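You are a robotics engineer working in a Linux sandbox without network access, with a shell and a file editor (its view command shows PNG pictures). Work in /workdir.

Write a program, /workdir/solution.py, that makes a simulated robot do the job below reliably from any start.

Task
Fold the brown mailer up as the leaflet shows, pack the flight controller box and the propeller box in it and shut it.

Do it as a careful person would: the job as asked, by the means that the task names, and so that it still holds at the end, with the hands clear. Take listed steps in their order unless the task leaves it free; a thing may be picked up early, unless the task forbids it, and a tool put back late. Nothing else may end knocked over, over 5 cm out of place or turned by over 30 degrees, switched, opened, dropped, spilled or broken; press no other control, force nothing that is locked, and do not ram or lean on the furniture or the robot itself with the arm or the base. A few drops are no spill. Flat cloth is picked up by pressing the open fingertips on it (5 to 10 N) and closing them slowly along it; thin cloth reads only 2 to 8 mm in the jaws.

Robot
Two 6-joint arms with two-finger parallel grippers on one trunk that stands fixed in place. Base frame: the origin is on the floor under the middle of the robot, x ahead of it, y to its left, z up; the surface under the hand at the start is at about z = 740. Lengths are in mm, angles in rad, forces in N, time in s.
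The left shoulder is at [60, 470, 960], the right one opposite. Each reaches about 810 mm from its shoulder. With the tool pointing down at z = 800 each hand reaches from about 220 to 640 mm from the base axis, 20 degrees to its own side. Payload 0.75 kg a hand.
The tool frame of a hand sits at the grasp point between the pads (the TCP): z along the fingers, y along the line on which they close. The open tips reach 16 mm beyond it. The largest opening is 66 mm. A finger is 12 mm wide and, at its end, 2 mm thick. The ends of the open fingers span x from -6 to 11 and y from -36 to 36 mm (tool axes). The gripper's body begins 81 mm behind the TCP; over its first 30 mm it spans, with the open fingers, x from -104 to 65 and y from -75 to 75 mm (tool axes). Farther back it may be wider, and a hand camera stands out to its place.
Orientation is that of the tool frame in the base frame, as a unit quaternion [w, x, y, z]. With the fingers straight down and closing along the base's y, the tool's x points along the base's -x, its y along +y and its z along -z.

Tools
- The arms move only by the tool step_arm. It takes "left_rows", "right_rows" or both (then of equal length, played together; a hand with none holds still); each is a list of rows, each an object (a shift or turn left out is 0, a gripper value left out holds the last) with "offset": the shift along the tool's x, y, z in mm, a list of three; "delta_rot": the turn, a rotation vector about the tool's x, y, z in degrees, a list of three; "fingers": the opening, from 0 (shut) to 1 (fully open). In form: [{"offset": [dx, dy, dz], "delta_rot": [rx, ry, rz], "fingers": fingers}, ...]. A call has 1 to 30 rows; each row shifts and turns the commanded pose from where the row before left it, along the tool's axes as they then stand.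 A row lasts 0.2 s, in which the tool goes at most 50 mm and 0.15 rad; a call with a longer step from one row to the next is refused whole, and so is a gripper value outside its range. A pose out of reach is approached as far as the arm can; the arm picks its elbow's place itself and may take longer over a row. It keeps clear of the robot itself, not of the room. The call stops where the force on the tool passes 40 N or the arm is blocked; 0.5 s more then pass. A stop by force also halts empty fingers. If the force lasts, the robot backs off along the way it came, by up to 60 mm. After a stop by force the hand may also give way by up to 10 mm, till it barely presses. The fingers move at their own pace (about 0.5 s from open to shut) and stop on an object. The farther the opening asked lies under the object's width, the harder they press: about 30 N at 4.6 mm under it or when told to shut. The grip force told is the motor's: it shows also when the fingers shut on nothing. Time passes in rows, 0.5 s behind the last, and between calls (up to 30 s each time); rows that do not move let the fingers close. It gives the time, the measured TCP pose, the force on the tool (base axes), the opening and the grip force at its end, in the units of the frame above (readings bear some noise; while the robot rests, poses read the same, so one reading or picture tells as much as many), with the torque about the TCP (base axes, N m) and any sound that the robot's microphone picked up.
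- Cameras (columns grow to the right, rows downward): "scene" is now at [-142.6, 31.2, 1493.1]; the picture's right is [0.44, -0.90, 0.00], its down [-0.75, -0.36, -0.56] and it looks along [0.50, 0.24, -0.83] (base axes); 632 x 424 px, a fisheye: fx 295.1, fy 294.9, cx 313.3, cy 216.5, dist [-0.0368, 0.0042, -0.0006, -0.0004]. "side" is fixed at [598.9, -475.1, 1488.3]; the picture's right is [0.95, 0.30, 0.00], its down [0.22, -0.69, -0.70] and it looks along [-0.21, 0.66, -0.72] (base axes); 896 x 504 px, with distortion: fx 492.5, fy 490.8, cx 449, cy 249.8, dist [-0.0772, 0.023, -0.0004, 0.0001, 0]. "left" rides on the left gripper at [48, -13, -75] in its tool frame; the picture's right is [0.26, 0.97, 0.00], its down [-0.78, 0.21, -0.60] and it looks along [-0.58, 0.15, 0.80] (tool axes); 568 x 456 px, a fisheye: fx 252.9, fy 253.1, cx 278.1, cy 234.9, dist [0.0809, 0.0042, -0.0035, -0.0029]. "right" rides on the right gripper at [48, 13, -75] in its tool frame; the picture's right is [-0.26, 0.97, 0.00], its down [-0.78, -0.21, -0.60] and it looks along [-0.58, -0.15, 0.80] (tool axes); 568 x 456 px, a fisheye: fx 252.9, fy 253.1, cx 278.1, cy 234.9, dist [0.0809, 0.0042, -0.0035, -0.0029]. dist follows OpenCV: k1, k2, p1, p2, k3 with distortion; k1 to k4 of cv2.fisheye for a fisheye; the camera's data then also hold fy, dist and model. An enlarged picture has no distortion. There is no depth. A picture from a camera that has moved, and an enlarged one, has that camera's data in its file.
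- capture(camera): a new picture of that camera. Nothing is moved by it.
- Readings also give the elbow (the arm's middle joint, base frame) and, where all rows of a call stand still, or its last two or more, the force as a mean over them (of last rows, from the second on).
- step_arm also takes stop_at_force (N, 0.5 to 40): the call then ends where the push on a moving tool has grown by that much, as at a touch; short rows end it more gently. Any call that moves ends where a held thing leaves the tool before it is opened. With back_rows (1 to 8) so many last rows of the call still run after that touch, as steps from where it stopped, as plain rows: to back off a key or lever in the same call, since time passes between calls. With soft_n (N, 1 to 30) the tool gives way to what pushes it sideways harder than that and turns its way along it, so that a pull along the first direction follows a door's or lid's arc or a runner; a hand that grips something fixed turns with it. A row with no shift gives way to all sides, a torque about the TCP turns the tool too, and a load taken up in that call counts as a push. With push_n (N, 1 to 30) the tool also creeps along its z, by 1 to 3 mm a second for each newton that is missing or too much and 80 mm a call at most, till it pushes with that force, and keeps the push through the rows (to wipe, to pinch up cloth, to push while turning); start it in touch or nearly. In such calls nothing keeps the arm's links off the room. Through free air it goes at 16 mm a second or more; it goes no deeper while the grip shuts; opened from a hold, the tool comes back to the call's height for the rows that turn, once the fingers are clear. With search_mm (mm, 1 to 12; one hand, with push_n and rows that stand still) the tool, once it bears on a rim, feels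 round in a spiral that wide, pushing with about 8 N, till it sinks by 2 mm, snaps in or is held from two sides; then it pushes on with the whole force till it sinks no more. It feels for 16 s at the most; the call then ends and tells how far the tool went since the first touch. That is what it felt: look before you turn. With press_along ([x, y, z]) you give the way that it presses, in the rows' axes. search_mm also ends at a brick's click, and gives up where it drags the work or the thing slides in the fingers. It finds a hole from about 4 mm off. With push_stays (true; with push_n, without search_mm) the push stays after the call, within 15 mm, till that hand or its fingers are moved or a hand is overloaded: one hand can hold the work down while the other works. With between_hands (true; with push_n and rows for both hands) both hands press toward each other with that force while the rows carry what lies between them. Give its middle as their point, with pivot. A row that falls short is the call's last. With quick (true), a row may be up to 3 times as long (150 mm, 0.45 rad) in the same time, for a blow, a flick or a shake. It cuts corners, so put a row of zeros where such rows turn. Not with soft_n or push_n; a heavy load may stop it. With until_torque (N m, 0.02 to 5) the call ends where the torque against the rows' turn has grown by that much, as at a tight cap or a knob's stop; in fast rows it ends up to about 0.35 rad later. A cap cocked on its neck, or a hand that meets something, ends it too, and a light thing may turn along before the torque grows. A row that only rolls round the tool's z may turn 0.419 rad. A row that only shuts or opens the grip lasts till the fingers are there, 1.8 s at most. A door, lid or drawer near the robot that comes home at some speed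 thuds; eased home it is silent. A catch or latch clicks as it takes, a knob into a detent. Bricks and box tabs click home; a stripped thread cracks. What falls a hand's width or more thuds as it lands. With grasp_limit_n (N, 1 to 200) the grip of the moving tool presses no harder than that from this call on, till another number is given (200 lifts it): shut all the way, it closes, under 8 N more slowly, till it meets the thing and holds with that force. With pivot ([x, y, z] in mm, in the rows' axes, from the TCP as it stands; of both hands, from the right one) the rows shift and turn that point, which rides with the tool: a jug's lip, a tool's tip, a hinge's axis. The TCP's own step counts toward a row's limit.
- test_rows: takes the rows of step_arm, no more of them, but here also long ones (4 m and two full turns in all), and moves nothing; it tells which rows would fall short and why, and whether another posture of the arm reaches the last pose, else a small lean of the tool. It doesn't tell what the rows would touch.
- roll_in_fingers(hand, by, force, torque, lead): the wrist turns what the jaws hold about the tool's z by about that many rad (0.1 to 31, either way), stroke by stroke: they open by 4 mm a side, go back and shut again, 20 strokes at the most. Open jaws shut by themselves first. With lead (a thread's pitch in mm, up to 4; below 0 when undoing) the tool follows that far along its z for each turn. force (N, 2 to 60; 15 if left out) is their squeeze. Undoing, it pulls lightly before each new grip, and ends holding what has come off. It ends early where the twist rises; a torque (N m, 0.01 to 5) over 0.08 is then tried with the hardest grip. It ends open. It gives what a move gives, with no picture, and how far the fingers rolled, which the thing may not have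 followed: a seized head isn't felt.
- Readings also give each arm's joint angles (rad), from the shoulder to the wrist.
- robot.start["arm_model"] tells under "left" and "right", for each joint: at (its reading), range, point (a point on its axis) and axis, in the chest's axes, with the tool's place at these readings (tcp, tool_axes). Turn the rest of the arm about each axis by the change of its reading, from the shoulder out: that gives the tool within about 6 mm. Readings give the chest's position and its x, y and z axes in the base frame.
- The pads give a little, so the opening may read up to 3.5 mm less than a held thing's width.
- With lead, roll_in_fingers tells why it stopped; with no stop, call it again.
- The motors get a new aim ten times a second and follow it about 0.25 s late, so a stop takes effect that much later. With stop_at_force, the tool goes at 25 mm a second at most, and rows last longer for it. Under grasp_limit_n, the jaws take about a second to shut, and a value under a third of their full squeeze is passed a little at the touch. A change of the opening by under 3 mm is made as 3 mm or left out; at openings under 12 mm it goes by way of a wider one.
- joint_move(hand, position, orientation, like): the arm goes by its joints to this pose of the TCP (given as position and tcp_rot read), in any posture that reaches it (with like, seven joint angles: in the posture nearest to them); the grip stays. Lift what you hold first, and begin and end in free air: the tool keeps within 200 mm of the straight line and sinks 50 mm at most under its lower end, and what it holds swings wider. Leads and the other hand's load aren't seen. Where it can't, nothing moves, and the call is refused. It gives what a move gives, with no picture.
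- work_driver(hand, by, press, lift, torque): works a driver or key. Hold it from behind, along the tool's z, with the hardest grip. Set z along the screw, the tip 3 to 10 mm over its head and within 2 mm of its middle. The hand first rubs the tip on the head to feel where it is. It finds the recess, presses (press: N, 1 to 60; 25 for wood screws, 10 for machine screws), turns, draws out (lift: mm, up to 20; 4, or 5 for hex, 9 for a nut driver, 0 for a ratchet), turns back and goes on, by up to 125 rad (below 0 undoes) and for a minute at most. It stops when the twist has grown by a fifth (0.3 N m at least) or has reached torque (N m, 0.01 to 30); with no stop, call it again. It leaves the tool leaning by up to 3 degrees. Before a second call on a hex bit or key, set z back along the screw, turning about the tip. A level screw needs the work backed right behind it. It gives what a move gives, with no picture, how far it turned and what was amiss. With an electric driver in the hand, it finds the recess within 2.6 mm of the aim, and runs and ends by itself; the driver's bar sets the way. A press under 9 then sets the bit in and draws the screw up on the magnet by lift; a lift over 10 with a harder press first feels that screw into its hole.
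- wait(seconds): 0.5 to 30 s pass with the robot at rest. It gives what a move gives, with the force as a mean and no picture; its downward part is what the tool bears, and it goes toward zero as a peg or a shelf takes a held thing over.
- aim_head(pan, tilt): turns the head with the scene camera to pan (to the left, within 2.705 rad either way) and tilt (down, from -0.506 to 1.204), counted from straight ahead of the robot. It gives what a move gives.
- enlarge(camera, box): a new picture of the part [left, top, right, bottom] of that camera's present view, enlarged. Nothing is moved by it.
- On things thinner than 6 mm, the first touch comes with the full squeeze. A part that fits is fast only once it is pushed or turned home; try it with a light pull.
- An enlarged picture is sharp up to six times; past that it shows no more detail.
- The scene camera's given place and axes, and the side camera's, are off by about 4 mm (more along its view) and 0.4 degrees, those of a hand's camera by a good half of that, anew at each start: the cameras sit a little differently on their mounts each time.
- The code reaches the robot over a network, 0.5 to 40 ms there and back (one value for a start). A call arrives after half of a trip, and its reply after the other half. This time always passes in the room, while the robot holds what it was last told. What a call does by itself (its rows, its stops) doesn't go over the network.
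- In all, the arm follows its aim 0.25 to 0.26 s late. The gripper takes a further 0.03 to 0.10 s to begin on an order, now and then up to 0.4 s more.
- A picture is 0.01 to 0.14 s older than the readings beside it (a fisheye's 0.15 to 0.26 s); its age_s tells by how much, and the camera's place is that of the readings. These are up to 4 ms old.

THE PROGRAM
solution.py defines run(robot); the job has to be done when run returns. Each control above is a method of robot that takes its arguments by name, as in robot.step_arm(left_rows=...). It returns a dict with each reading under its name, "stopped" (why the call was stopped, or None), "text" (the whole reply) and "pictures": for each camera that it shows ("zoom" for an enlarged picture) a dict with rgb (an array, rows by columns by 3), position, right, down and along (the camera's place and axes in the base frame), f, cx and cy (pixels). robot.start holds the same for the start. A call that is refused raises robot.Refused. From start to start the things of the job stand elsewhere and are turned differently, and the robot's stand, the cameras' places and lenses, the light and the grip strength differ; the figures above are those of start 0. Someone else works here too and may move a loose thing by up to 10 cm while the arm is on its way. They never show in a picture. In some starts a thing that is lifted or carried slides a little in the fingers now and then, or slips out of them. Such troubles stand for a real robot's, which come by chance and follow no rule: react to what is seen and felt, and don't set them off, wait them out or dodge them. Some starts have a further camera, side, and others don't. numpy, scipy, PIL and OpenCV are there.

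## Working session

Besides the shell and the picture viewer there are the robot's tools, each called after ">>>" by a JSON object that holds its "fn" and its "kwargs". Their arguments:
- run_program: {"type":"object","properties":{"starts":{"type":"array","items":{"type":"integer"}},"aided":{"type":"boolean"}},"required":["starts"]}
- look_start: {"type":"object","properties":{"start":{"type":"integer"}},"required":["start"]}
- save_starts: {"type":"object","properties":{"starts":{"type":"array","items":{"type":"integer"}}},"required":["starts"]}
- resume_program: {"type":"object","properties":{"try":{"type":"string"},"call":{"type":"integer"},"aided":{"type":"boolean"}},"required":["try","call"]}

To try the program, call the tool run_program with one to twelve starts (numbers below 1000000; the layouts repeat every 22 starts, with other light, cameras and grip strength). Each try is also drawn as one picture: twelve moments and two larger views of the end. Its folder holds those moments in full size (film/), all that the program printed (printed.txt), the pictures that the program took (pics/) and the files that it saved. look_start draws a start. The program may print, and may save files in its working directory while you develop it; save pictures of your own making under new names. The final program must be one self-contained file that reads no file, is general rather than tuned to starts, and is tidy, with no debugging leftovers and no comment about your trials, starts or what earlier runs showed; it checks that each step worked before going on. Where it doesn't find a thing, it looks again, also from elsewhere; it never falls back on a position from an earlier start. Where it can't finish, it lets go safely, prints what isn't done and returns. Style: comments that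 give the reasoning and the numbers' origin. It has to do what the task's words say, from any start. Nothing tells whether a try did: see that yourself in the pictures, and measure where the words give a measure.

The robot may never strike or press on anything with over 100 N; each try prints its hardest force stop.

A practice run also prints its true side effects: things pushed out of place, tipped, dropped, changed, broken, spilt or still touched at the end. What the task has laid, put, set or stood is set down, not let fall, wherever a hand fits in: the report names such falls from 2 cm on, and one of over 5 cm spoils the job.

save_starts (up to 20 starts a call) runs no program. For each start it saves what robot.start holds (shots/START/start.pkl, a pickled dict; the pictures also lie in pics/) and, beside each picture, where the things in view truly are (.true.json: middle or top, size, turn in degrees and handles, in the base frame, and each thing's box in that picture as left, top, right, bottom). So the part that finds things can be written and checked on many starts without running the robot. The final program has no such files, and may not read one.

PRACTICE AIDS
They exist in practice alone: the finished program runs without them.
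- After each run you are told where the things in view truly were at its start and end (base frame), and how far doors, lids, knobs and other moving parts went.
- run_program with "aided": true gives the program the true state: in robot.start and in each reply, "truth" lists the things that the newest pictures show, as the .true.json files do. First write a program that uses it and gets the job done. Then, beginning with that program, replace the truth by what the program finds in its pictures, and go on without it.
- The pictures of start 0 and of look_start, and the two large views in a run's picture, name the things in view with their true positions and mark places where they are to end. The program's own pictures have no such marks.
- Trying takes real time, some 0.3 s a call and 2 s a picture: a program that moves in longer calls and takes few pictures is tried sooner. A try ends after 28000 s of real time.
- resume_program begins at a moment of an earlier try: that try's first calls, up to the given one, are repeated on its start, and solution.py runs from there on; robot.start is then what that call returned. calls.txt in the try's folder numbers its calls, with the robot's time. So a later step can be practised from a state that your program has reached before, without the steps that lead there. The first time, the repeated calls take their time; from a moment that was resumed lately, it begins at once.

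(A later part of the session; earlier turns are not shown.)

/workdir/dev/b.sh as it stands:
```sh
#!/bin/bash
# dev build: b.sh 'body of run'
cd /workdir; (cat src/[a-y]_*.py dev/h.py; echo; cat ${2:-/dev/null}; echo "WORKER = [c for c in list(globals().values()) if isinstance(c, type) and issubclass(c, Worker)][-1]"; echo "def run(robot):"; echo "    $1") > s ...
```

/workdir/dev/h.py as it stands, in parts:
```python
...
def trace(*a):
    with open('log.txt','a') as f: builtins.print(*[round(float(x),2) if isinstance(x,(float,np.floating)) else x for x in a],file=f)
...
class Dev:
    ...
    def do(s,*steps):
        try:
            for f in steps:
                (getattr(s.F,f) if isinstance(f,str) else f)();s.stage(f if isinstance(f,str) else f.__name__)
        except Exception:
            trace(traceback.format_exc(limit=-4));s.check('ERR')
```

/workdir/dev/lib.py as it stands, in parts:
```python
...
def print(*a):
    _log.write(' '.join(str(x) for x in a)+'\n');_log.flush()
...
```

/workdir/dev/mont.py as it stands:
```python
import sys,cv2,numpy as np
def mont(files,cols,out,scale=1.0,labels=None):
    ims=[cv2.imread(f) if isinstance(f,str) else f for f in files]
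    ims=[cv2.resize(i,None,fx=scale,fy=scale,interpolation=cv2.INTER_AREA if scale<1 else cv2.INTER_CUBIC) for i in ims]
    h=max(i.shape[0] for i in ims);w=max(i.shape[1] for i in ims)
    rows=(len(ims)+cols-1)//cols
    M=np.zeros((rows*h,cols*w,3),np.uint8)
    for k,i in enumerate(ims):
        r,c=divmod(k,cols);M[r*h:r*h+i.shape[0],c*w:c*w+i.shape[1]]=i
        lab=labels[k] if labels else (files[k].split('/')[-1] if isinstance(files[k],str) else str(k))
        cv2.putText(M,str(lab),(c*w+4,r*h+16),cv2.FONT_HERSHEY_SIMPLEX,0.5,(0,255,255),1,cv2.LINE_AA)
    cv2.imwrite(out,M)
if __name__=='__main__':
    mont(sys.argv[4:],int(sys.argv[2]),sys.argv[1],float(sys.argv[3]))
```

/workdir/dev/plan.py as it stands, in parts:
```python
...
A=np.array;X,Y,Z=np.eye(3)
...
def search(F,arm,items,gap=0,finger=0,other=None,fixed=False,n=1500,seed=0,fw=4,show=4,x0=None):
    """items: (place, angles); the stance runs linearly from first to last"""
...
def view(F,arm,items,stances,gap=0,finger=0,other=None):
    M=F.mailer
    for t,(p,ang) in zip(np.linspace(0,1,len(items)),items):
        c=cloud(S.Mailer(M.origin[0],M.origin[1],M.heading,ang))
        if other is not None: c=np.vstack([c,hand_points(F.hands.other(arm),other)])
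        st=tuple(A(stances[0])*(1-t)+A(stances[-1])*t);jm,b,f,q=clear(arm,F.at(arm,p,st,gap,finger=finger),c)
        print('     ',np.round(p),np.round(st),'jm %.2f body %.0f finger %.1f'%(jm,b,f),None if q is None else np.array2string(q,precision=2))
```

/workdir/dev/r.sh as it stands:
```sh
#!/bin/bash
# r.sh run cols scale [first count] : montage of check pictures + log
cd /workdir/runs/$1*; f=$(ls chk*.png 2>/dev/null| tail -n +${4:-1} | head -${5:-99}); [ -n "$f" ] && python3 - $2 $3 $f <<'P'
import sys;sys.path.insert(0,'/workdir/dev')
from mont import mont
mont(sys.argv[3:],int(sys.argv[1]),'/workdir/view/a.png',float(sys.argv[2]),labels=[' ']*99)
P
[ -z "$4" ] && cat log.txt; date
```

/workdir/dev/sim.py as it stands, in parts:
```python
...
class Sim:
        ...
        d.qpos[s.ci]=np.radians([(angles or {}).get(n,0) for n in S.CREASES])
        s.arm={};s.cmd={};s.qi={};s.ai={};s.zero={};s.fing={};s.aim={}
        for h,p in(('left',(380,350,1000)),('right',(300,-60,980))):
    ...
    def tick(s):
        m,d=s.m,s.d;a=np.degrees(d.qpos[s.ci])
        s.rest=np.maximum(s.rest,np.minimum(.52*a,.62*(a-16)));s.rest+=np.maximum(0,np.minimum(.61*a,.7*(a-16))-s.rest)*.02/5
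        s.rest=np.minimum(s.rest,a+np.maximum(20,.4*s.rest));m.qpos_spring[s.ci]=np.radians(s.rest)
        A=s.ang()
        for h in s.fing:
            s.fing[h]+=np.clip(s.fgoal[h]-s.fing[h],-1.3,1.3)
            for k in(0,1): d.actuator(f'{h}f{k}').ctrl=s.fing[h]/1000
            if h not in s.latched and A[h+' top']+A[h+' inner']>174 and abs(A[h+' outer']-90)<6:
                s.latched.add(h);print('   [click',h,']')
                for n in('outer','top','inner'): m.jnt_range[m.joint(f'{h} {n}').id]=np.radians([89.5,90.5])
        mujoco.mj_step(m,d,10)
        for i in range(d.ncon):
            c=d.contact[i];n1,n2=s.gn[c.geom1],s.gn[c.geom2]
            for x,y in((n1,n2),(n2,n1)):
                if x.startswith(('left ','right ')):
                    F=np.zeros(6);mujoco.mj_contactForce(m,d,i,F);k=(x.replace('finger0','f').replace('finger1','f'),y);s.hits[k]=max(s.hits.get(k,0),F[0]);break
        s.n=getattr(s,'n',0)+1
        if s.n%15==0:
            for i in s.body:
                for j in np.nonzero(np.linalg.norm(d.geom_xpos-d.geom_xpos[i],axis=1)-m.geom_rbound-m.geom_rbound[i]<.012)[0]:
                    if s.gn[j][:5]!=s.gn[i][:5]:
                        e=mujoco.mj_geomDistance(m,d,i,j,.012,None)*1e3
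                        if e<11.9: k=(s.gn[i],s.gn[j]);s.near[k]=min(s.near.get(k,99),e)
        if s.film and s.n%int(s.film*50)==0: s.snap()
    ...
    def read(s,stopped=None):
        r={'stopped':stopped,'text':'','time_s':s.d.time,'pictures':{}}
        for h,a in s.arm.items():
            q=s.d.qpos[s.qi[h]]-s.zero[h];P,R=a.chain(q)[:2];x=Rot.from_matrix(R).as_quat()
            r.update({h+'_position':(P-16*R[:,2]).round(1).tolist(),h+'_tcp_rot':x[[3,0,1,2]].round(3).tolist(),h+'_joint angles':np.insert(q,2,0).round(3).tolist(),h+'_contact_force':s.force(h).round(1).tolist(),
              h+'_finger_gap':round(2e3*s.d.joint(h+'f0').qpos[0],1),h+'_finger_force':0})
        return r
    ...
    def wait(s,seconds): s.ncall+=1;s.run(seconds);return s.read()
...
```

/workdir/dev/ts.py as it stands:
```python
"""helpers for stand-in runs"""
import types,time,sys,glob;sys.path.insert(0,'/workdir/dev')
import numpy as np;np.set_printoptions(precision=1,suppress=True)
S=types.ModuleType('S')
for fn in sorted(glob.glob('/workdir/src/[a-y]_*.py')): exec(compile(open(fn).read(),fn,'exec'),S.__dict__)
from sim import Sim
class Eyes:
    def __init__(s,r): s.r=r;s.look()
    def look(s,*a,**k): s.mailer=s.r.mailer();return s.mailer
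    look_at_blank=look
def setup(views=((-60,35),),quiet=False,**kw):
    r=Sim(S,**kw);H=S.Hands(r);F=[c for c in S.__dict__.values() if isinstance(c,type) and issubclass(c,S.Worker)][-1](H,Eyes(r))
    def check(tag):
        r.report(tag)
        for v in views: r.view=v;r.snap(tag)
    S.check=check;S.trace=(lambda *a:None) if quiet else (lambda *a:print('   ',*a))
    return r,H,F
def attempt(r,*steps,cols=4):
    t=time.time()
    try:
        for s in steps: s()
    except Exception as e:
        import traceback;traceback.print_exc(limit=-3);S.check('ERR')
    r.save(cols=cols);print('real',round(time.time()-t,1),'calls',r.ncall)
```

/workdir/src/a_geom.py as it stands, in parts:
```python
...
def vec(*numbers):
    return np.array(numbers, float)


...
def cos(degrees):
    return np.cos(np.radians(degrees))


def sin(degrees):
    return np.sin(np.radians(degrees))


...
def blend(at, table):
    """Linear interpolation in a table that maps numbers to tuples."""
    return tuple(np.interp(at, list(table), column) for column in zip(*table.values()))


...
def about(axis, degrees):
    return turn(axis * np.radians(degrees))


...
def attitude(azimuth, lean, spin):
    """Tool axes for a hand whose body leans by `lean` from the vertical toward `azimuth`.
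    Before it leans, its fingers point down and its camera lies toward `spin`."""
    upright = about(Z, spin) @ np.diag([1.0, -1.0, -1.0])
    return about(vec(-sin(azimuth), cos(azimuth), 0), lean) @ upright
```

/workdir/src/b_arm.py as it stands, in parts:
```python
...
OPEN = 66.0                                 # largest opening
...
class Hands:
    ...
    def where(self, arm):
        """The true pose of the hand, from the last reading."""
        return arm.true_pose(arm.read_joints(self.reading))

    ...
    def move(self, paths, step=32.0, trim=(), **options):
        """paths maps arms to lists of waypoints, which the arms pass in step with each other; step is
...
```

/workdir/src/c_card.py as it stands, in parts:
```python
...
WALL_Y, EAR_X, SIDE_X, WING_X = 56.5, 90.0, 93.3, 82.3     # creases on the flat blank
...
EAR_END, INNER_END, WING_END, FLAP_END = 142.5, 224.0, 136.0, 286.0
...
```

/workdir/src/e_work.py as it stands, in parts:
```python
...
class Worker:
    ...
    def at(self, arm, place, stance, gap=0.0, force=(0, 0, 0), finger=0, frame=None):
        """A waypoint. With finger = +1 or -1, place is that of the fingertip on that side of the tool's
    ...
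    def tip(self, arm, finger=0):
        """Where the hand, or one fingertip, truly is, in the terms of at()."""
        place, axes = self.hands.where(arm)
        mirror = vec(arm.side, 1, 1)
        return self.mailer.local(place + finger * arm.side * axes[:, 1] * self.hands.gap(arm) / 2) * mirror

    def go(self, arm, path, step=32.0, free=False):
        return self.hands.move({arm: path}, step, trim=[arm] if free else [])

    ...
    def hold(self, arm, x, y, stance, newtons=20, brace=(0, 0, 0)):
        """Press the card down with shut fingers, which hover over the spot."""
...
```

```bash
cd /workdir; cat runs/025_start20/log.txt; dev/r.sh 025_start7 4 0.8
```

```text
calibrate 0.8 [406.1 250.4 740. ] -167.29 [-10.8   3.7  -8.6  12.1  23.3  33.7] [-12.1   0.6   2.8  38.3 -15.6  13.6]
== stage survey call 32 t50 real 51
align [ -34.5 -160.7    0. ] 77.3
lag [array([-15.8,  -1.6,  -0. ]), array([  1.9, -36.9,  -0. ])]
align [ -34.4 -110.7    0. ] 58.77
lag [array([-20. ,   2.6,  -0. ]), array([ -3.4, -44. ,  -0. ])]
align [-23.2 -63.5   0. ] 39.12
lag [array([-27.8,   1.8,  -0. ]), array([ -5.7, -37.8,  -0. ])]
align [-15.6 -12.7   0. ] 16.36
lag [array([-29.1,   3.2,  -0. ]), array([-1.1, -6.6, -0. ])]
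align [-6.9 -1.1  0. ] 2.5
lag [array([-18.4,   2.9,  -0. ]), array([ -8.4, -11.6,  -0. ])]
align [-3.9  1.5  0. ] 0.75
== stage align call 84 t160 real 208
[aligned] M[376.0, 86.0, 742.0] y-91.0 t0  
== stage <lambda> call 85 t160 real 210
hold [ 40.3 -24.3   3.7]
floor [149.7  84.5   0.7]
edge [141.   85.3   0.8]
pried [127.9  84.3  31.7]
[pried] M[378.0, 87.0, 741.0] y-92.0 t0 LBE=9  | l [114 84 37] e[-2 -1 -0] F[ 1 -1 -3] g30 | r [ 42 -24  3] e[ 1 -0 -0] F[-2 1 22] g0
[ear] M[378.0, 87.0, 741.0] y-92.0 t0 LBE=9  | l [142 100 44] e[0 0 0] F[-0 1 1] g66 | r [ 42 -24  3] e[ 1 -0 -0] F[-2 2 22] g0
== stage ear call 96 t177 real 229
[under] M[380.0, 85.0, 741.0] y-94.0 t0 LBE=28 back=3  | l [ 70 109 30] e[14 8 -3] F[ 9 -6 4] g66 | r [ 43 -24  3] e[ 2 1 -0] F[-1 2 21] g0
[ 86.3 108.4   2. ]
[30] M[379.0, 86.0, 744.0] y-93.0 t3 LBE=20 front=3 back=14  | l [76 90 46] e[12 11 -6] F[ 2 5 -3] g66 | r [ 42 -24  5] e[ 2 -0 1] F[ 1 -1 26] g0
[ 85.4 104.   17.5]
[60] M[377.0, 87.0, 745.0] y-92.0 t4 LBE=15 front=4 back=36  | l [87 67 53] e[15 14 -4] F[ 4 5 -2] g66 | r [ 42 -25  5] e[ 1 -1 1] F[-1 -1 22] g0
[88.5 93.4 33.7]
[90] M[375.0, 88.0, 742.0] y-91.0 t0 LBE=13 back=65  | l [101 45 46] e[18 16 -5] F[ 6 4 -4] g66 | r [ 42 -27  4] e[ 1 -2 -0] F[-1 1 21] g0
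[91.4 75.2 38.5]
[120] M[374.0, 88.0, 741.0] y-90.0 t0 LBE=12 back=101  | l [104 25 40] e[ 9 12 -1] F[3 2 0] g66 | r [ 41 -27  3] e[ 1 -3 -0] F[ 0 -0 23] g0
[81.4 49.1 38.4]
[rest] M[374.0, 88.0, 741.0] y-90.0 t0 LBE=12 back=44  | l [66 72 56] e[-0 1 1] F[ 1 -0 -3] g66 | r [ 41 -27  3] e[ 1 -3 -0] F[-1 1 22] g0
== stage back1 call 108 t190 real 256
calibrate 0.81 [337.8 159.7 740. ] -92.29 [ -9.4  -3.3   7.5  -3.9   5.4 -24.2] [-16.6  -4.9   2.9  79.2 -11.6 -95.2]
== stage survey call 32 t50 real 51
align [ 34.7 -69.5   0. ] 2.31
lag [array([-8.4,  1.3, -0. ]), array([ -3.5, -41.7,  -0. ])]
align [-1.2 -7.5  0. ] -0.85
== stage align call 44 t76 real 86
[aligned] M[375.0, 91.0, 742.0] y-89.0 t0  
== stage <lambda> call 45 t76 real 87
hold [ 41.3 -24.8   1.4]
floor [151.   84.1   0.5]
edge [139.5  84.3   3.1]
pried [126.5  83.8  30.8]
[pried] M[376.0, 91.0, 741.0] y-90.0 t0 LBE=7  | l [112 84 36] e[-2 -1 -0] F[ 1 -1 -3] g30 | r [ 42 -24  1] e[ 1 1 -0] F[-2 2 21] g0
[ear] M[376.0, 91.0, 741.0] y-90.0 t0 LBE=7  | l [141 99 43] e[0 0 0] F[0 1 2] g66 | r [ 42 -24  1] e[ 1 1 -0] F[-1 2 23] g0
== stage ear call 56 t92 real 107
[under] M[378.0, 89.0, 741.0] y-91.0 t0 LBE=26 back=3  | l [ 68 107 30] e[13 7 -3] F[ 8 -4 2] g66 | r [ 43 -24  1] e[ 2 1 -0] F[-1 2 24] g0
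[ 85.3 106.6   2.1]
[30] M[378.0, 89.0, 744.0] y-91.0 t2 LBE=20 front=2 back=16  | l [74 90 47] e[10 10 -5] F[ 3 5 -4] g66 | r [ 43 -24  2] e[2 1 1] F[ 2 -1 26] g0
[ 83.2 103.6  18.5]
[60] M[377.0, 90.0, 743.0] y-91.0 t2 LBE=13 front=2 back=43  | l [83 66 54] e[11 13 -3] F[ 3 5 -1] g66 | r [ 43 -24  2] e[2 0 1] F[ 0 0 22] g0
[84.6 92.4 34.3]
[90] M[375.0, 91.0, 742.0] y-90.0 t0 LBE=12 back=69  | l [98 44 47] e[14 15 -4] F[ 5 4 -5] g66 | r [ 42 -26  1] e[ 1 -1 -0] F[-0 1 24] g0
[87.9 74.2 40.3]
[120] M[375.0, 91.0, 742.0] y-90.0 t0 LBE=11 back=102  | l [104 27 43] e[ 9 15 2] F[ 3 4 -2] g66 | r [ 42 -26  1] e[ 1 -1 -0] F[-1 1 24] g0
[81.8 52.1 41.3]
[rest] M[374.0, 91.0, 741.0] y-89.0 t0 LBE=11 back=45  | l [65 73 56] e[-1 2 1] F[ 1 -1 -3] g66 | r [ 42 -26  1] e[ 1 -1 -0] F[-1 1 23] g0
== stage back1 call 68 t106 real 134
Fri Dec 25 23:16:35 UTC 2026
```

View /workdir/view/a.png

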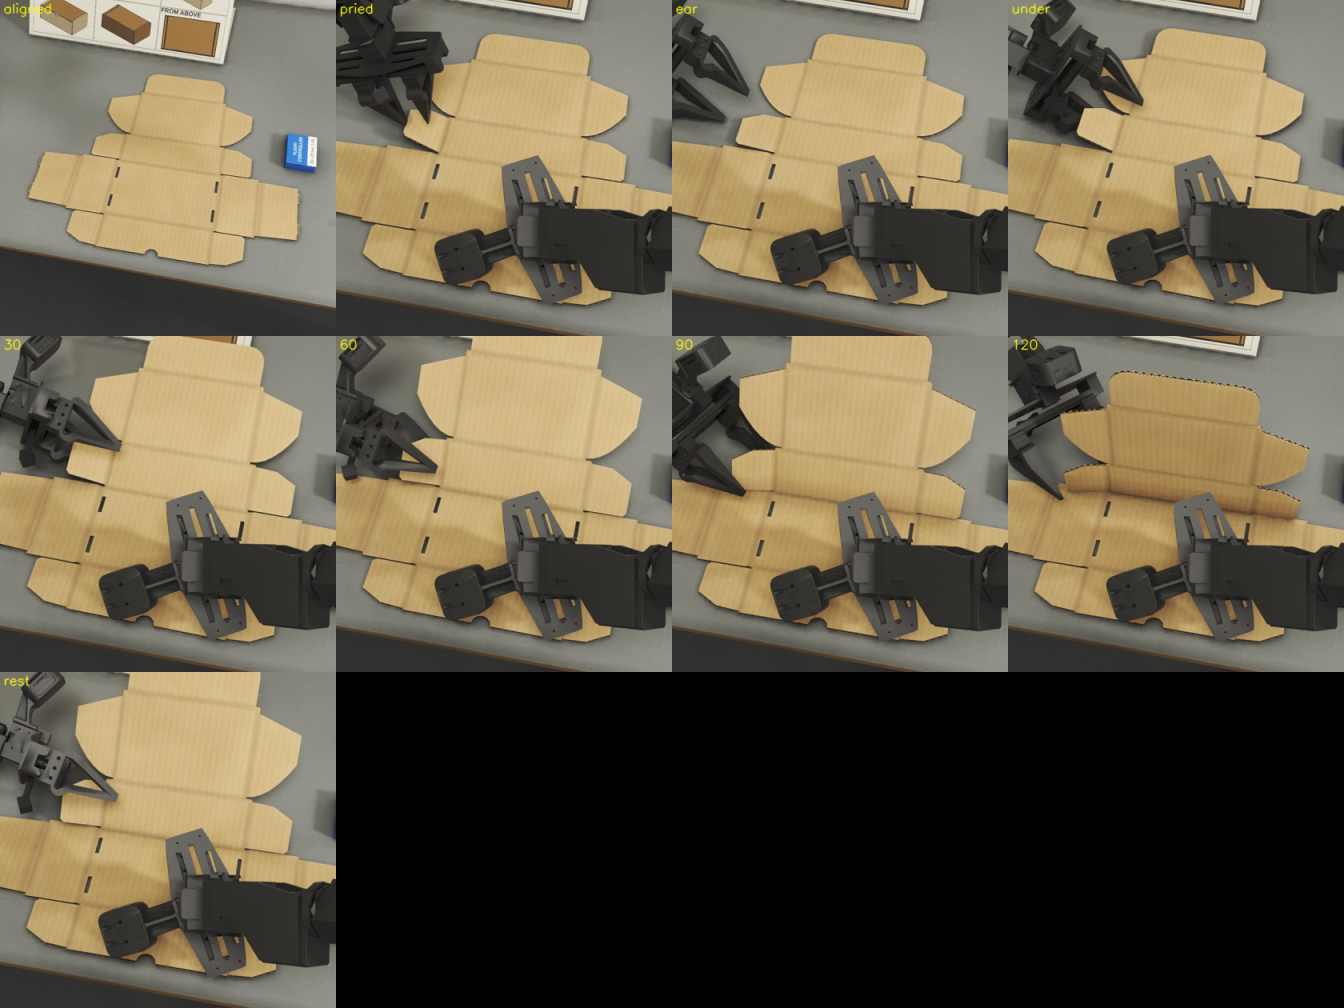

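```bash
cd /workdir; cat > /tmp/x.py <<'E'
def back2():
    self=D.F;arm, holder = self.left, self.right
    def under(angle, x=65, lift=0, k=1):
        stance = blend(angle, {0: (0, 60, -90), 25: (3, 71, -68), 60: (9, 77, -28), 100: (33, 63, 28), 130: (55, 49, 50), 165: (60, 47, 51)})
        back = blend(angle, {0: (-4.5,), 45: (0,), 90: (2,), 165: (2,)})[0]
        place = vec(x, WALL_Y, lift) + about(X, angle) @ vec(0, 52, -back)
        return self.at(arm, place, stance, OPEN, about(X, angle) @ vec(0, 0, k*np.clip((angle-45)*.06,0,4)), finger=-1)
    self.go(arm, [under(30)], 8, free=True)
    for a0,a1 in ((40,90),(100,120),(130,130),(140,140),(150,150)):
        self.go(arm, [under(a) for a in range(a0, a1+1, 10)], 8)
        check(str(a1),side=a1>125);trace(self.tip(arm,-1))
    self.hands.wait(10);check('dwell')
    self.go(arm, [under(a,k=(a-70)/80) for a in range(140, 69, -10)], 8)
    check("rest")
E
dev/b.sh "Dev(robot,900,'/workdir/runs/025_start7/st_back1.pkl').do(back2)" /tmp/x.py
```

```text
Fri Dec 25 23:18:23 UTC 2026
```

>>> {"fn": "resume_program", "kwargs": {"try": "runs/025_start7", "call": 68, "aided": true}}

```text
start 7: the program ran to its end; ended at 130 s after 19 calls; force stops 0; side effects: mailer is still touched; picture: runs/026_start7/film.png
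truly, at the start (base frame, mm): brown mailer middle [339.0, 153.0, 741.0], turned -92.0 degrees; flight controller box middle [507.0, -133.0, 749.0], turned 0.0 degrees; brown mailer inside top [343.0, 153.0, 743.0], turned -92.0 degrees; propeller box middle [360.0, 479.0, 749.0], turned 1.0 degrees; brown mailer right wall top middle [333.0, -7.0, 741.0], turned to 0.0 degrees (shut 90.0, open 0.0); brown mailer right inner wall middle [331.0, -41.0, 741.0], turned to 0.0 degrees (shut 90.0, open 0.0); brown mailer right outer wall middle [334.0, 28.0, 741.0], turned to -0.0 degrees (shut 90.0, open 0.0); brown mailer left inner wall middle [347.0, 347.0, 741.0], turned to 0.0 degrees (shut 90.0, open 0.0); brown mailer right back ear middle [421.0, 35.0, 741.0], turned to 0.0 degrees (shut 90.0, open 0.0); brown mailer left wall top middle [346.0, 313.0, 741.0], turned to 0.0 degrees (shut 90.0, open 0.0); brown mailer right front ear middle [248.0, 42.0, 741.0], turned to -0.0 degrees (shut 90.0, open 0.0); brown mailer left outer wall middle [344.0, 278.0, 741.0], turned to -0.0 degrees (shut 90.0, open 0.0); brown mailer left back ear middle [431.0, 264.0, 741.0], turned to 0.0 degrees (shut 90.0, open 0.0); brown mailer right lid wing middle [510.0, 41.0, 741.0], turned to 0.0 degrees (shut 90.0, open 0.0); brown mailer left front ear middle [257.0, 272.0, 741.0], turned to -0.0 degrees (shut 90.0, open 0.0); brown mailer back wall middle [427.0, 150.0, 741.0], turned to -0.0 degrees (shut 90.0, open 0.0)
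truly, at the end (base frame, mm): brown mailer middle [372.0, 91.0, 741.0], turned -88.0 degrees; flight controller box middle [507.0, -133.0, 749.0], turned 0.0 degrees; brown mailer inside top [376.0, 92.0, 743.0], turned -88.0 degrees; propeller box middle [360.0, 479.0, 749.0], turned 1.0 degrees; brown mailer left back ear middle [430.0, 208.0, 771.0], turned to 5.0 degrees (shut 90.0, open 0.0); brown mailer left lid wing middle [463.0, 200.0, 853.0], turned to 0.5 degrees (shut 90.0, open 0.0); brown mailer front wall middle [285.0, 89.0, 742.0], turned to 1.2 degrees (shut 90.0, open 0.0); brown mailer right front ear middle [289.0, -26.0, 742.0], turned to 0.8 degrees (shut 90.0, open 0.0); brown mailer right outer wall middle [376.0, -33.0, 742.0], turned to 0.1 degrees (shut 90.0, open 0.0); brown mailer back wall middle [437.0, 94.0, 772.0], turned to 75.5 degrees (shut 90.0, open 0.0); brown mailer left outer wall middle [368.0, 216.0, 742.0], turned to 0.0 degrees (shut 90.0, open 0.0); brown mailer lid middle [467.0, 94.0, 853.0], turned to -9.7 degrees (shut 90.0, open 0.0); brown mailer left wall top middle [367.0, 251.0, 742.0], turned to 1.1 degrees (shut 90.0, open 0.0); brown mailer right wall top middle [377.0, -68.0, 742.0], turned to 1.0 degrees (shut 90.0, open 0.0); brown mailer right back ear middle [440.0, -21.0, 771.0], turned to -1.4 degrees (shut 90.0, open 0.0); brown mailer left inner wall middle [366.0, 286.0, 742.0], turned to -0.0 degrees (shut 90.0, open 0.0)
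truly, parts that move: brown mailer right wall top turns from 90 (shut) to 0 (open) degrees: 0 at the start, 0 to 1.1 on the way, 1 at the end; brown mailer right inner wall turns from 90 (shut) to 0 (open) degrees: 0 at the start, 0 to 0 on the way, -0 at the end; brown mailer right outer wall turns from 90 (shut) to 0 (open) degrees: -0 at the start, -0 to 1.1 on the way, 0.1 at the end; brown mailer left inner wall turns from 90 (shut) to 0 (open) degrees: 0 at the start, 0 to 0 on the way, -0 at the end; brown mailer right back ear turns from 90 (shut) to 0 (open) degrees: 0 at the start, -1.4 to 0.1 on the way, -1.4 at the end; brown mailer left wall top turns from 90 (shut) to 0 (open) degrees: 0 at the start, 0 to 2.2 on the way, 1.1 at the end; brown mailer right front ear turns from 90 (shut) to 0 (open) degrees: -0 at the start, -0 to 0.8 on the way, 0.8 at the end; brown mailer left outer wall turns from 90 (shut) to 0 (open) degrees: -0 at the start, -2.9 to 0.2 on the way, 0 at the end
```

```bash
cd /workdir; dev/r.sh 026 5 0.7
```

```text
[90] M[374.0, 91.0, 741.0] y-89.0 t0 LBE=11 back=92  | l [76 27 56] e[-1 -2 -3] F[-1 2 -4] g66 | r [ 42 -26  1] e[ 1 -1 -0] F[ 0 -1 23] g0
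[63.9 57.  49.2]
[120] M[373.0, 91.0, 743.0] y-89.0 t1 LBE=10 LO=-3 LT=2 back=115  | l [87 13 50] e[-1 4 2] F[-1 5 1] g66 | r [ 42 -26  2] e[ 1 -2 1] F[ 1 -0 26] g0
[64.5 36.5 48.4]
[130] M[372.0, 92.0, 741.0] y-88.0 t0 LBE=2 back=122 lid=-3  | l [91 9 47] e[-0 5 4] F[1 3 3] g66 | r [ 42 -27  1] e[ 1 -2 -0] F[-2 0 23] g0
[65.1 29.5 45. ]
[140] M[372.0, 92.0, 741.0] y-88.0 t0 back=126 lid=-10  | l [91 6 45] e[-0 8 7] F[-0 9 12] g66 | r [ 42 -27  1] e[ 1 -2 -0] F[-1 2 22] g0
[65.  26.4 42.9]
[150] M[372.0, 92.0, 741.0] y-88.0 t0 back=130 lid=-18  | l [91 4 43] e[-1 11 12] F[ 1 7 20] g66 | r [ 42 -27  1] e[ 1 -2 -0] F[-1 1 22] g0
[64.8 24.2 40.9]
[dwell] M[372.0, 91.0, 741.0] y-88.0 t0 back=135 lid=-26  | l [91 1 41] e[-0 8 10] F[ 3 5 16] g66 | r [ 42 -27  1] e[ 1 -2 -0] F[ 0 1 23] g0
[rest] M[372.0, 91.0, 741.0] y-88.0 t0 LBE=5 back=76 lid=-10  | l [67 44 62] e[-1 -2 -2] F[-0 -0 3] g66 | r [ 42 -27  1] e[ 1 -2 -0] F[-0 1 24] g0
== stage back2 call 87 t130 real 38
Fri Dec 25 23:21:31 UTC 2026
```

View /workdir/view/a.png

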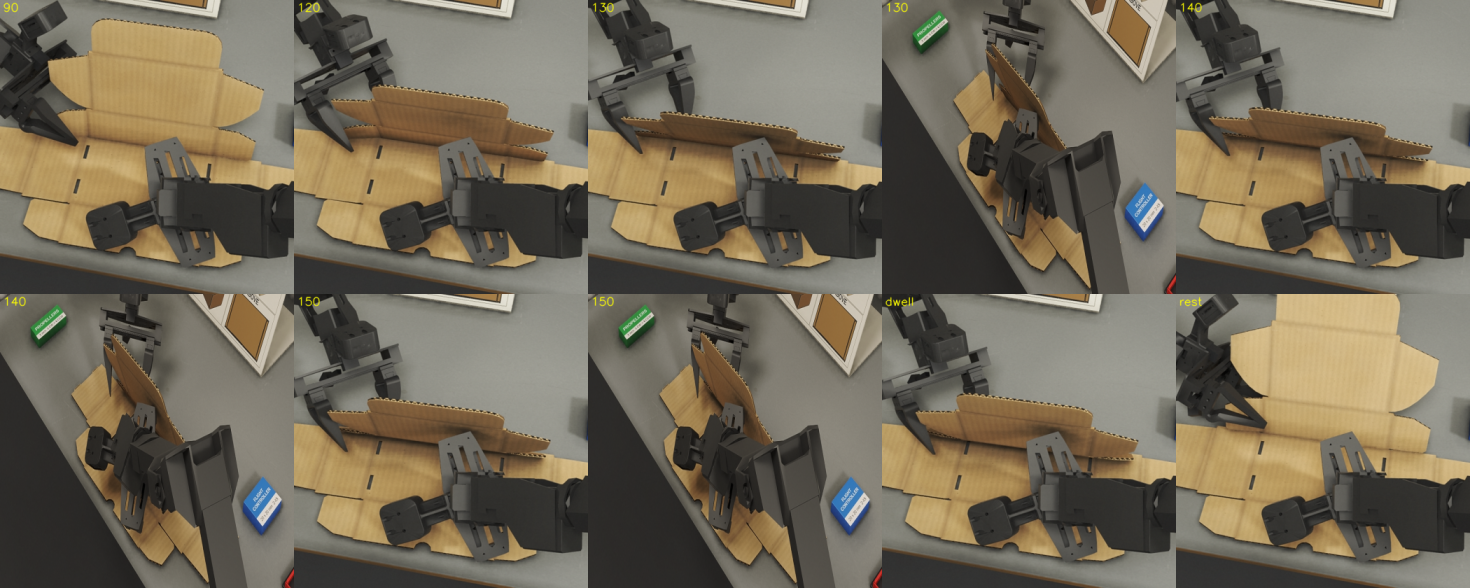

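```bash
cd /workdir
python3 - <<'E'
s=open('dev/sim.py').read()
s=s.replace('''        s.rest=np.minimum(s.rest,a+np.maximum(20,.4*s.rest));m.qpos_spring[s.ci]=np.radians(s.rest)
''','''        s.top=np.maximum(s.top,abs(a));back=np.maximum(8,s.top-np.maximum(0,np.minimum(.52*s.top,.62*(s.top-16))))
        s.rest=np.minimum(s.rest,a+back);m.qpos_spring[s.ci]=np.radians(s.rest);k=s.My/np.radians(back);m.jnt_stiffness[s.cj]=k;m.dof_damping[s.cd]=k*.03
''')
s=s.replace('''        s.arm={};s.cmd={}''','''        s.top=np.where(s.rest>1,np.maximum(s.rest/.58,s.rest/.62+16),0);s.cj=A([m.joint(n).id for n in S.CREASES]);s.cd=m.jnt_dofadr[s.cj];s.My=A([s.len[n] for n in S.CREASES])*.95e-3*kc
        s.arm={};s.cmd={}''')
s=s.replace('neg=-30','neg=-90')
open('dev/sim.py','w').write(s)
E
cat > src/f_fold.py <<'E'


CREASE_MOMENT = 0.95                        # N mm per mm of length that a crease takes while it is folded


class Folder(Worker):
    """The folding steps. A crease springs back by four tenths of the angle that it was bent to, so
    walls and ears are folded nearly flat for a few seconds and then stand square by themselves."""

    def pry(self, arm, crease, outward, reach, stance, degrees):
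        """Raise a panel that lies flat. No finger gets under it, so one fingertip stands on the table,
        pushes against the panel's edge and takes it along by friction on an arc about the crease."""
        finger = np.sign(attitude(*stance)[:, 1] @ outward)

        def pose(radius, angle, force, lift=0.0):
            along = outward * cos(angle) + Z * sin(angle)
            return self.at(arm, crease + radius * along + lift * Z, stance, 30, force, finger)

        self.go(arm, [pose(reach + 6, 0, 0 * Z, 11)], 16, free=True)
        self.go(arm, [pose(reach + 6, 0, -4 * Z)], 4)
        floor = self.tip(arm, finger)[2]
        crease = vec(crease[0], crease[1], floor)
        self.go(arm, [pose(reach + 6, 0, -2 * Z - 2 * outward), pose(reach, 0, -2 * Z - 8 * outward)], 3)
        trace("edge", floor, self.tip(arm, finger))
        radius = (self.tip(arm, finger) - crease) @ outward
        arc = [pose(radius, a, -6 * (outward * cos(a) + Z * sin(a)) * min(1, (degrees + 8 - a) / 20) + Z)
               for a in np.r_[0, 3, np.arange(8, degrees + 1, 6.0)]]
        self.go(arm, arc, 7)

    def get_under(self, arm, end):
        """Pry up an ear of the front (end = -1) or back (+1) wall, and slip the lower finger of the
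        open gripper under it like a spatula, as far as the wall."""
        upright, low = (0, 20, -90), (0, 60, -90)
        self.pry(arm, vec(EAR_X, end * 85, 0), X, EAR_END - EAR_X, upright, 50)
        self.go(arm, [self.at(arm, (150, end * 90, 45), upright, 30, finger=-1),
                      self.at(arm, (156, end * 100, 14), low, OPEN, finger=-1)], 20, free=True)
        check("ear")
        self.go(arm, [self.at(arm, (x, end * y, z), low, OPEN, force, finger=-1) for x, y, z, force in (
            (150, 100, 3, 0 * Z), (125, 104, 3, 0 * Z), (95, 106, 2, 0 * Z), (84, 106, 2, -X), (76, 106, 9, 2 * Z - X))], 8)
        check("under")

    def behind_wall(self, arm, end, angle, stances, load=1.0):
        """The spatula finger behind the front or back wall, when that stands at this angle."""
        along, inward = vec(0, end * cos(angle), sin(angle)), vec(0, -end * sin(angle), cos(angle))
        behind = np.interp(angle, (0, 45), (-2, 3))
        # Past the upright the push slants downward, so that it also presses the base on the table.
        force = load * CREASE_MOMENT * 180 / 52 * (inward - np.interp(angle, (70, 110, 160), (0, 0.5, 0.3)) * along)
        return self.at(arm, vec(68, end * WALL_Y, 0) + 52 * along - behind * inward, blend(angle, stances), OPEN,
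                       force, finger=-1)

    def fold_back_wall(self):
        arm, holder = self.left, self.right
        inside, beside = (-60, 35, 30), (-12, 41, 31)
        # The lid goes on from the wall, so the hand has to turn with it and keep it between the fingers.
        stances = {0: (0, 60, -90), 25: (3, 71, -68), 60: (9, 77, -28), 100: (33, 63, 28), 130: (55, 49, 50),
                   165: (60, 47, 51)}

        def swing(angles, loads):
            self.go(arm, [self.behind_wall(arm, 1, a, stances, k) for a, k in zip(angles, np.linspace(*loads, len(angles)))], 9)

        self.hands.move({holder: [self.at(holder, (60, -10, 120), inside), self.at(holder, (35, -5, 40), inside)],
                         arm: [self.at(arm, (150, 85, z), (0, 20, -90), 30) for z in (120, 40)]})
        self.hold(holder, 35, -5, inside)
        self.get_under(arm, 1)
        swing(range(15, 96, 10), (1, 1))
        check("95")
        swing(range(85, 34, -10), (0.5, 0))
        # Further on the lid would come down on the holding hand, which therefore moves to the side.
        self.go(holder, [self.at(holder, (35, -5, 15), inside), self.at(holder, (140, 5, 30), beside)], 24)
        self.hold(holder, 140, 5, beside, 24)
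        check("moved")
        swing(range(45, 96, 10), (0, 1))
        swing([105, 115, 125], (1, 1));check('125')
        swing([135, 145, 152, 158], (1, 1))
        self.hands.wait(8)
        check("158")
        swing(range(150, 79, -10), (0.7, 0))
        self.go(arm, [self.at(arm, (175, 100, 70), stances[60], OPEN, finger=-1)])
        check("out")
E
cd dev; cat > t1.py <<'E'
from ts import *
r,H,F=setup(views=((-150,25),),pose=(372,90,-90))
attempt(r,F.fold_back_wall)
E
python3 t1.py
```

```text
    hold [37.4 -6.4  3.4]
    edge 0.6612811305610649 [142.5  83.5   0.9]
[ear] t17 M(373,90,-90) tilt0 LBE=15/16
      hits right f~base 14.5, left f~table 29.9, left f~left back ear 11.4
[under] t21 M(370,83,-93) tilt0 back=4/0 LBE=31/16
      hits right f~base 47.9, left f~left back ear 9.7, left f~table 14.1
      NEAR left rail~table 10
[95] t25 M(371,83,-94) tilt0 back=73/42 LBE=65/28
      hits right f~base 21.1, left f~left back ear 9.8
      NEAR left rail~table 6
    hold [141.2   4.6   5.6]
[moved] t34 M(371,81,-95) tilt0 back=39/42 LBE=50/50
      hits right f~base 14.6, left f~left back ear 6.4, left f~left wing 4.9, left f~back 0.4, right f~right outer 14.0
      NEAR left rail~table 0
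[125] t39 M(350,74,-87) tilt0 back=89/45 LBE=50/50
      hits left f~back 5.1, right f~right outer 57.7
      NEAR left rail~table 12, right fisheye~packs 10, right rail~right wing 11
[158] t48 M(336,70,-81) tilt0 back=78/48 lid=2/0 LBE=50/50
      hits left f~back 11.9, right f~right outer 44.2, left d405~left wing 9.2
      NEAR right rail~right wing 11, right fisheye~packs 10, left d405~flap 9, left d405~left wing -0, left d405~lid 10
[out] t53 M(333,67,-80) tilt0 back=44/48 LBE=50/50
      hits left f~back 3.5, left d405~left wing 8.4, right f~right outer 44.9, left motor~left wing 0.5, left rail~left wing 2.9, left f~left back ear 1.9, left f~left wing 0.0
      NEAR left d405~left wing -0, right fisheye~packs 10, left rail~left wing -0, left motor~left wing 1
real 14.4 calls 22
```

```bash
cd /workdir/dev; cat > p2.py <<'E'
from plan import *
r,H,F=setup(pose=(372,90,-90))
L,R=H.left,H.right
def fw(a,x=68): return (A([x,-56.5,0])+52*A([0,-S.cos(a),S.sin(a)])-3*A([0,S.sin(a),S.cos(a)]),{'back':92,'front':a,'left front ear':12,'left back ear':12})
print('holder front wall')
for p in ((45,15,3),(60,20,3)):
    x=search(F,R,[(p,{'back':b,'front':a}) for a,b in((0,95),(100,85),(130,92),(160,92))],fixed=True,n=500,show=2)
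print('spatula')
for a,st in ((0,(0,60,-90)),(30,(-8,58,-95)),(60,(-18,55,-100)),(90,(-28,50,-110)),(125,(-35,45,-120)),(160,(-40,42,-125))):
    view(F,L,[(fw(a)[0]+[0,0,5*(a==0)],fw(a)[1])],[st],66,-1,other=F.at(R,p,tuple(x[:3])))
print('ears')
def ear(end,a,rad=42,z=20):
    d=A([S.cos(a),-end*S.sin(a),0]);n=A([-S.sin(a),-end*S.cos(a),0])
    return (A([90,end*56.5,z])+rad*d-4*n,{'back':92,'front':90,**{f'{s} {"back" if end>0 else "front"} ear':a for s in('left','right')}})
for arm in (R,L):
  for end in(1,-1):
    for rng in((10,40,70,100),(100,125,150,170)):
        print(arm.name,end,rng);search(F,arm,[ear(end,a) for a in rng],n=500,show=2)
E
time python3 p2.py | cut -c1-90
```

```text
holder front wall
  score -5.3 [-21.  12. -90.] 
  score -6.3 [-40.   6. -77.] 
      [-21.  12. -90.] jm 0.54 body -3 finger 8.0 [0.99 1.02 0.92 0.05 0.99 0.97]
      [-21.  12. -90.] jm 0.54 body -5 finger 13.6 [0.99 1.02 0.92 0.05 0.99 0.97]
      [-21.  12. -90.] jm 0.54 body -5 finger 6.6 [0.99 1.02 0.92 0.05 0.99 0.97]
      [-21.  12. -90.] jm 0.54 body -5 finger 0.3 [0.99 1.02 0.92 0.05 0.99 0.97]
  score 2.4 [  7.  46. 108.] 
  score 2.4 [  4.  47. 114.] 
      [  7.  46. 108.] jm 0.39 body 2 finger -0.3 [0.78 0.91 1.42 1.24 0.65 2.63]
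      [  7.  46. 108.] jm 0.39 body 2 finger 4.9 [0.78 0.91 1.42 1.24 0.65 2.63]
      [  7.  46. 108.] jm 0.39 body 5 finger 1.6 [0.78 0.91 1.42 1.24 0.65 2.63]
      [  7.  46. 108.] jm 0.39 body 5 finger 1.6 [0.78 0.91 1.42 1.24 0.65 2.63]
spatula
      [  68. -108.    2.] [  0.  60. -90.] jm 0.63 body 7 finger -2.5 [ 0.61  0.59  2.45  
      [  68. -103.   23.] [ -8.  58. -95.] jm 0.56 body 25 finger -6.4 [ 0.68  0.46  2.52 
      [ 68. -85.  44.] [ -18.   55. -100.] jm 0.49 body 36 finger -4.7 [ 0.75  0.34  2.53 
      [ 68. -60.  52.] [ -28.   50. -110.] jm 0.32 body 48 finger -0.6 [ 0.8   0.28  2.45 
      [ 68. -29.  44.] [ -35.   45. -120.] jm 0.19 body 32 finger 5.3 [ 0.79  0.32  2.33  
      [68. -9. 21.] [ -40.   42. -125.] jm 0.10 body 16 finger 7.6 [ 0.78  0.42  2.24  2.9
ears
right 1 (10, 40, 70, 100)
  score 16.5 [ 18.  46. -11.] [ -7.  48. -80.]
  score 13.9 [ 38.  51. 157.] [ 16.  50. 130.]
      [ 18.  46. -11.] jm 0.81 body 32 finger 3.0 [ 0.6   0.89  1.38  1.03  0.93 -1.47]
      [ 10.  46. -34.] jm 0.64 body 27 finger 6.0 [ 0.65  0.8   1.57  1.21  0.76 -1.26]
      [  1.  47. -57.] jm 0.49 body 21 finger 8.3 [ 0.72  0.76  1.67  1.42  0.61 -1.06]
      [ -7.  48. -80.] jm 0.35 body 17 finger 8.4 [ 0.8   0.76  1.7   1.64  0.47 -0.85]
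right 1 (100, 125, 150, 170)
  score 11.9 [-53.  35.  80.] [-77.  41.  90.]
  score 9.5 [-21.  53.  77.] [-31.  52.  61.]
      [-53.  35.  80.] jm 0.19 body 20 finger 3.0 [ 1.05  0.72  1.63 -0.83  0.31 -1.17]
      [-61.  37.  83.] jm 0.32 body 11 finger 3.9 [ 1.1   0.78  1.51 -0.92  0.44 -1.16]
      [-69.  39.  87.] jm 0.46 body 16 finger 4.6 [ 1.13  0.86  1.37 -0.92  0.58 -1.25]
      [-77.  41.  90.] jm 0.60 body 11 finger 5.9 [ 1.14  0.94  1.22 -0.92  0.72 -1.37]
right -1 (10, 40, 70, 100)
  score 20.0 [ -81.   42. -166.] [ -44.   48. -170.]
  score 19.6 [ -57.   46. -144.] [  -8.   48. -120.]
      [ -81.   42. -166.] jm 0.33 body 32 finger 7.4 [ 1.29  0.68  1.79 -1.2   0.71 -2.69]
      [ -69.   44. -168.] jm 0.43 body 27 finger 6.2 [ 1.22  0.66  1.86 -1.5   0.55 -2.39]
      [ -56.   46. -169.] jm 0.29 body 22 finger 3.8 [ 1.15  0.67  1.88 -1.87  0.41 -2.01]
      [ -44.   48. -170.] jm 0.19 body 21 finger 3.8 [ 1.09  0.69  1.87 -2.38  0.31 -1.48]
right -1 (100, 125, 150, 170)
  score 5.5 [  -5.   50. -117.] [ 14.  52. -96.]
  score 2.0 [  2.  41. 164.] [ 18.  49. 176.]
      [  -5.   50. -117.] jm 0.37 body 15 finger 6.0 [ 0.83  0.73  1.79  1.82  0.49 -0.36]
      [   1.   50. -110.] jm 0.44 body 13 finger 4.3 [ 0.83  0.77  1.7   1.65  0.56 -0.27]
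      [   8.   51. -103.] jm 0.51 body 11 finger 3.0 [ 0.84  0.81  1.63  1.53  0.63 -0.22]
      [ 14.  52. -96.] jm 0.60 body 5 finger 0.4 [ 0.84  0.84  1.57  1.45  0.72 -0.21]
left 1 (10, 40, 70, 100)
  score 14.1 [ 13.  54. -11.] [-15.  59. -49.]
  score 11.7 [50. 53. 14.] [-42.  43.  -7.]
      [ 13.  54. -11.] jm 0.96 body 18 finger 3.0 [ 0.19  0.75  1.81  1.17  1.08 -2.06]
      [  4.  56. -24.] jm 0.86 body 16 finger 6.8 [ 0.21  0.69  2.01  1.42  0.98 -2.14]
      [ -5.  58. -37.] jm 0.80 body 15 finger 7.4 [ 0.28  0.66  2.16  1.73  0.92 -2.22]
      [-15.  59. -49.] jm 0.73 body 14 finger 7.6 [ 0.39  0.65  2.25  2.08  0.91 -2.29]
left 1 (100, 125, 150, 170)
  score 12.9 [-53.  38.  93.] [-89.  40.  89.]
  score 11.5 [ 13.  47. 109.] [-35.  49.  61.]
      [-53.  38.  93.] jm 0.13 body 19 finger 2.9 [ 0.77  0.45  2.27 -2.83  0.25  0.39]
      [-65.  39.  92.] jm 0.20 body 12 finger 2.5 [ 0.88  0.49  2.19 -2.09  0.32 -0.26]
      [-77.  39.  90.] jm 0.31 body 16 finger 4.4 [ 0.95  0.55  2.06 -1.61  0.43 -0.72]
      [-89.  40.  89.] jm 0.46 body 12 finger 5.1 [ 0.98  0.61  1.92 -1.31  0.58 -1.01]
left -1 (10, 40, 70, 100)
  score 24.0 [-34.  50.  12.] [-21.  49.  21.]
  score 21.7 [-34.  56. -69.] [-34.  49. -71.]
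      [-34.  50.  12.] jm 0.25 body 23 finger 4.8 [0.59 0.47 2.63 2.75 0.83 2.35]
      [-30.  49.  15.] jm 0.45 body 23 finger 6.5 [0.52 0.48 2.54 2.55 0.76 2.45]
      [-25.  49.  18.] jm 0.45 body 23 finger 4.8 [0.51 0.5  2.44 2.39 0.7  2.57]
      [-21.  49.  21.] jm 0.34 body 23 finger 5.0 [0.53 0.51 2.36 2.27 0.66 2.68]
left -1 (100, 125, 150, 170)
  score 0.1 [  4.  38. 147.] [ 27.  51. 144.]
  score -2.2 [ -24.   54. -122.] [ 25.  59. -68.]
      [  4.  38. 147.] jm 0.51 body 4 finger 3.6 [0.48 0.51 2.12 1.28 0.63 1.51]
      [ 11.  42. 146.] jm 0.63 body 0 finger 6.1 [0.48 0.57 2.05 1.26 0.75 1.58]
      [ 19.  47. 145.] jm 0.75 body 1 finger 4.8 [0.49 0.63 1.99 1.24 0.87 1.66]
      [ 27.  51. 144.] jm 0.87 body 0 finger -1.0 [0.48 0.69 1.93 1.2  0.99 1.75]
real	0m18.123s
user	0m18.172s
sys	0m0.060s
```

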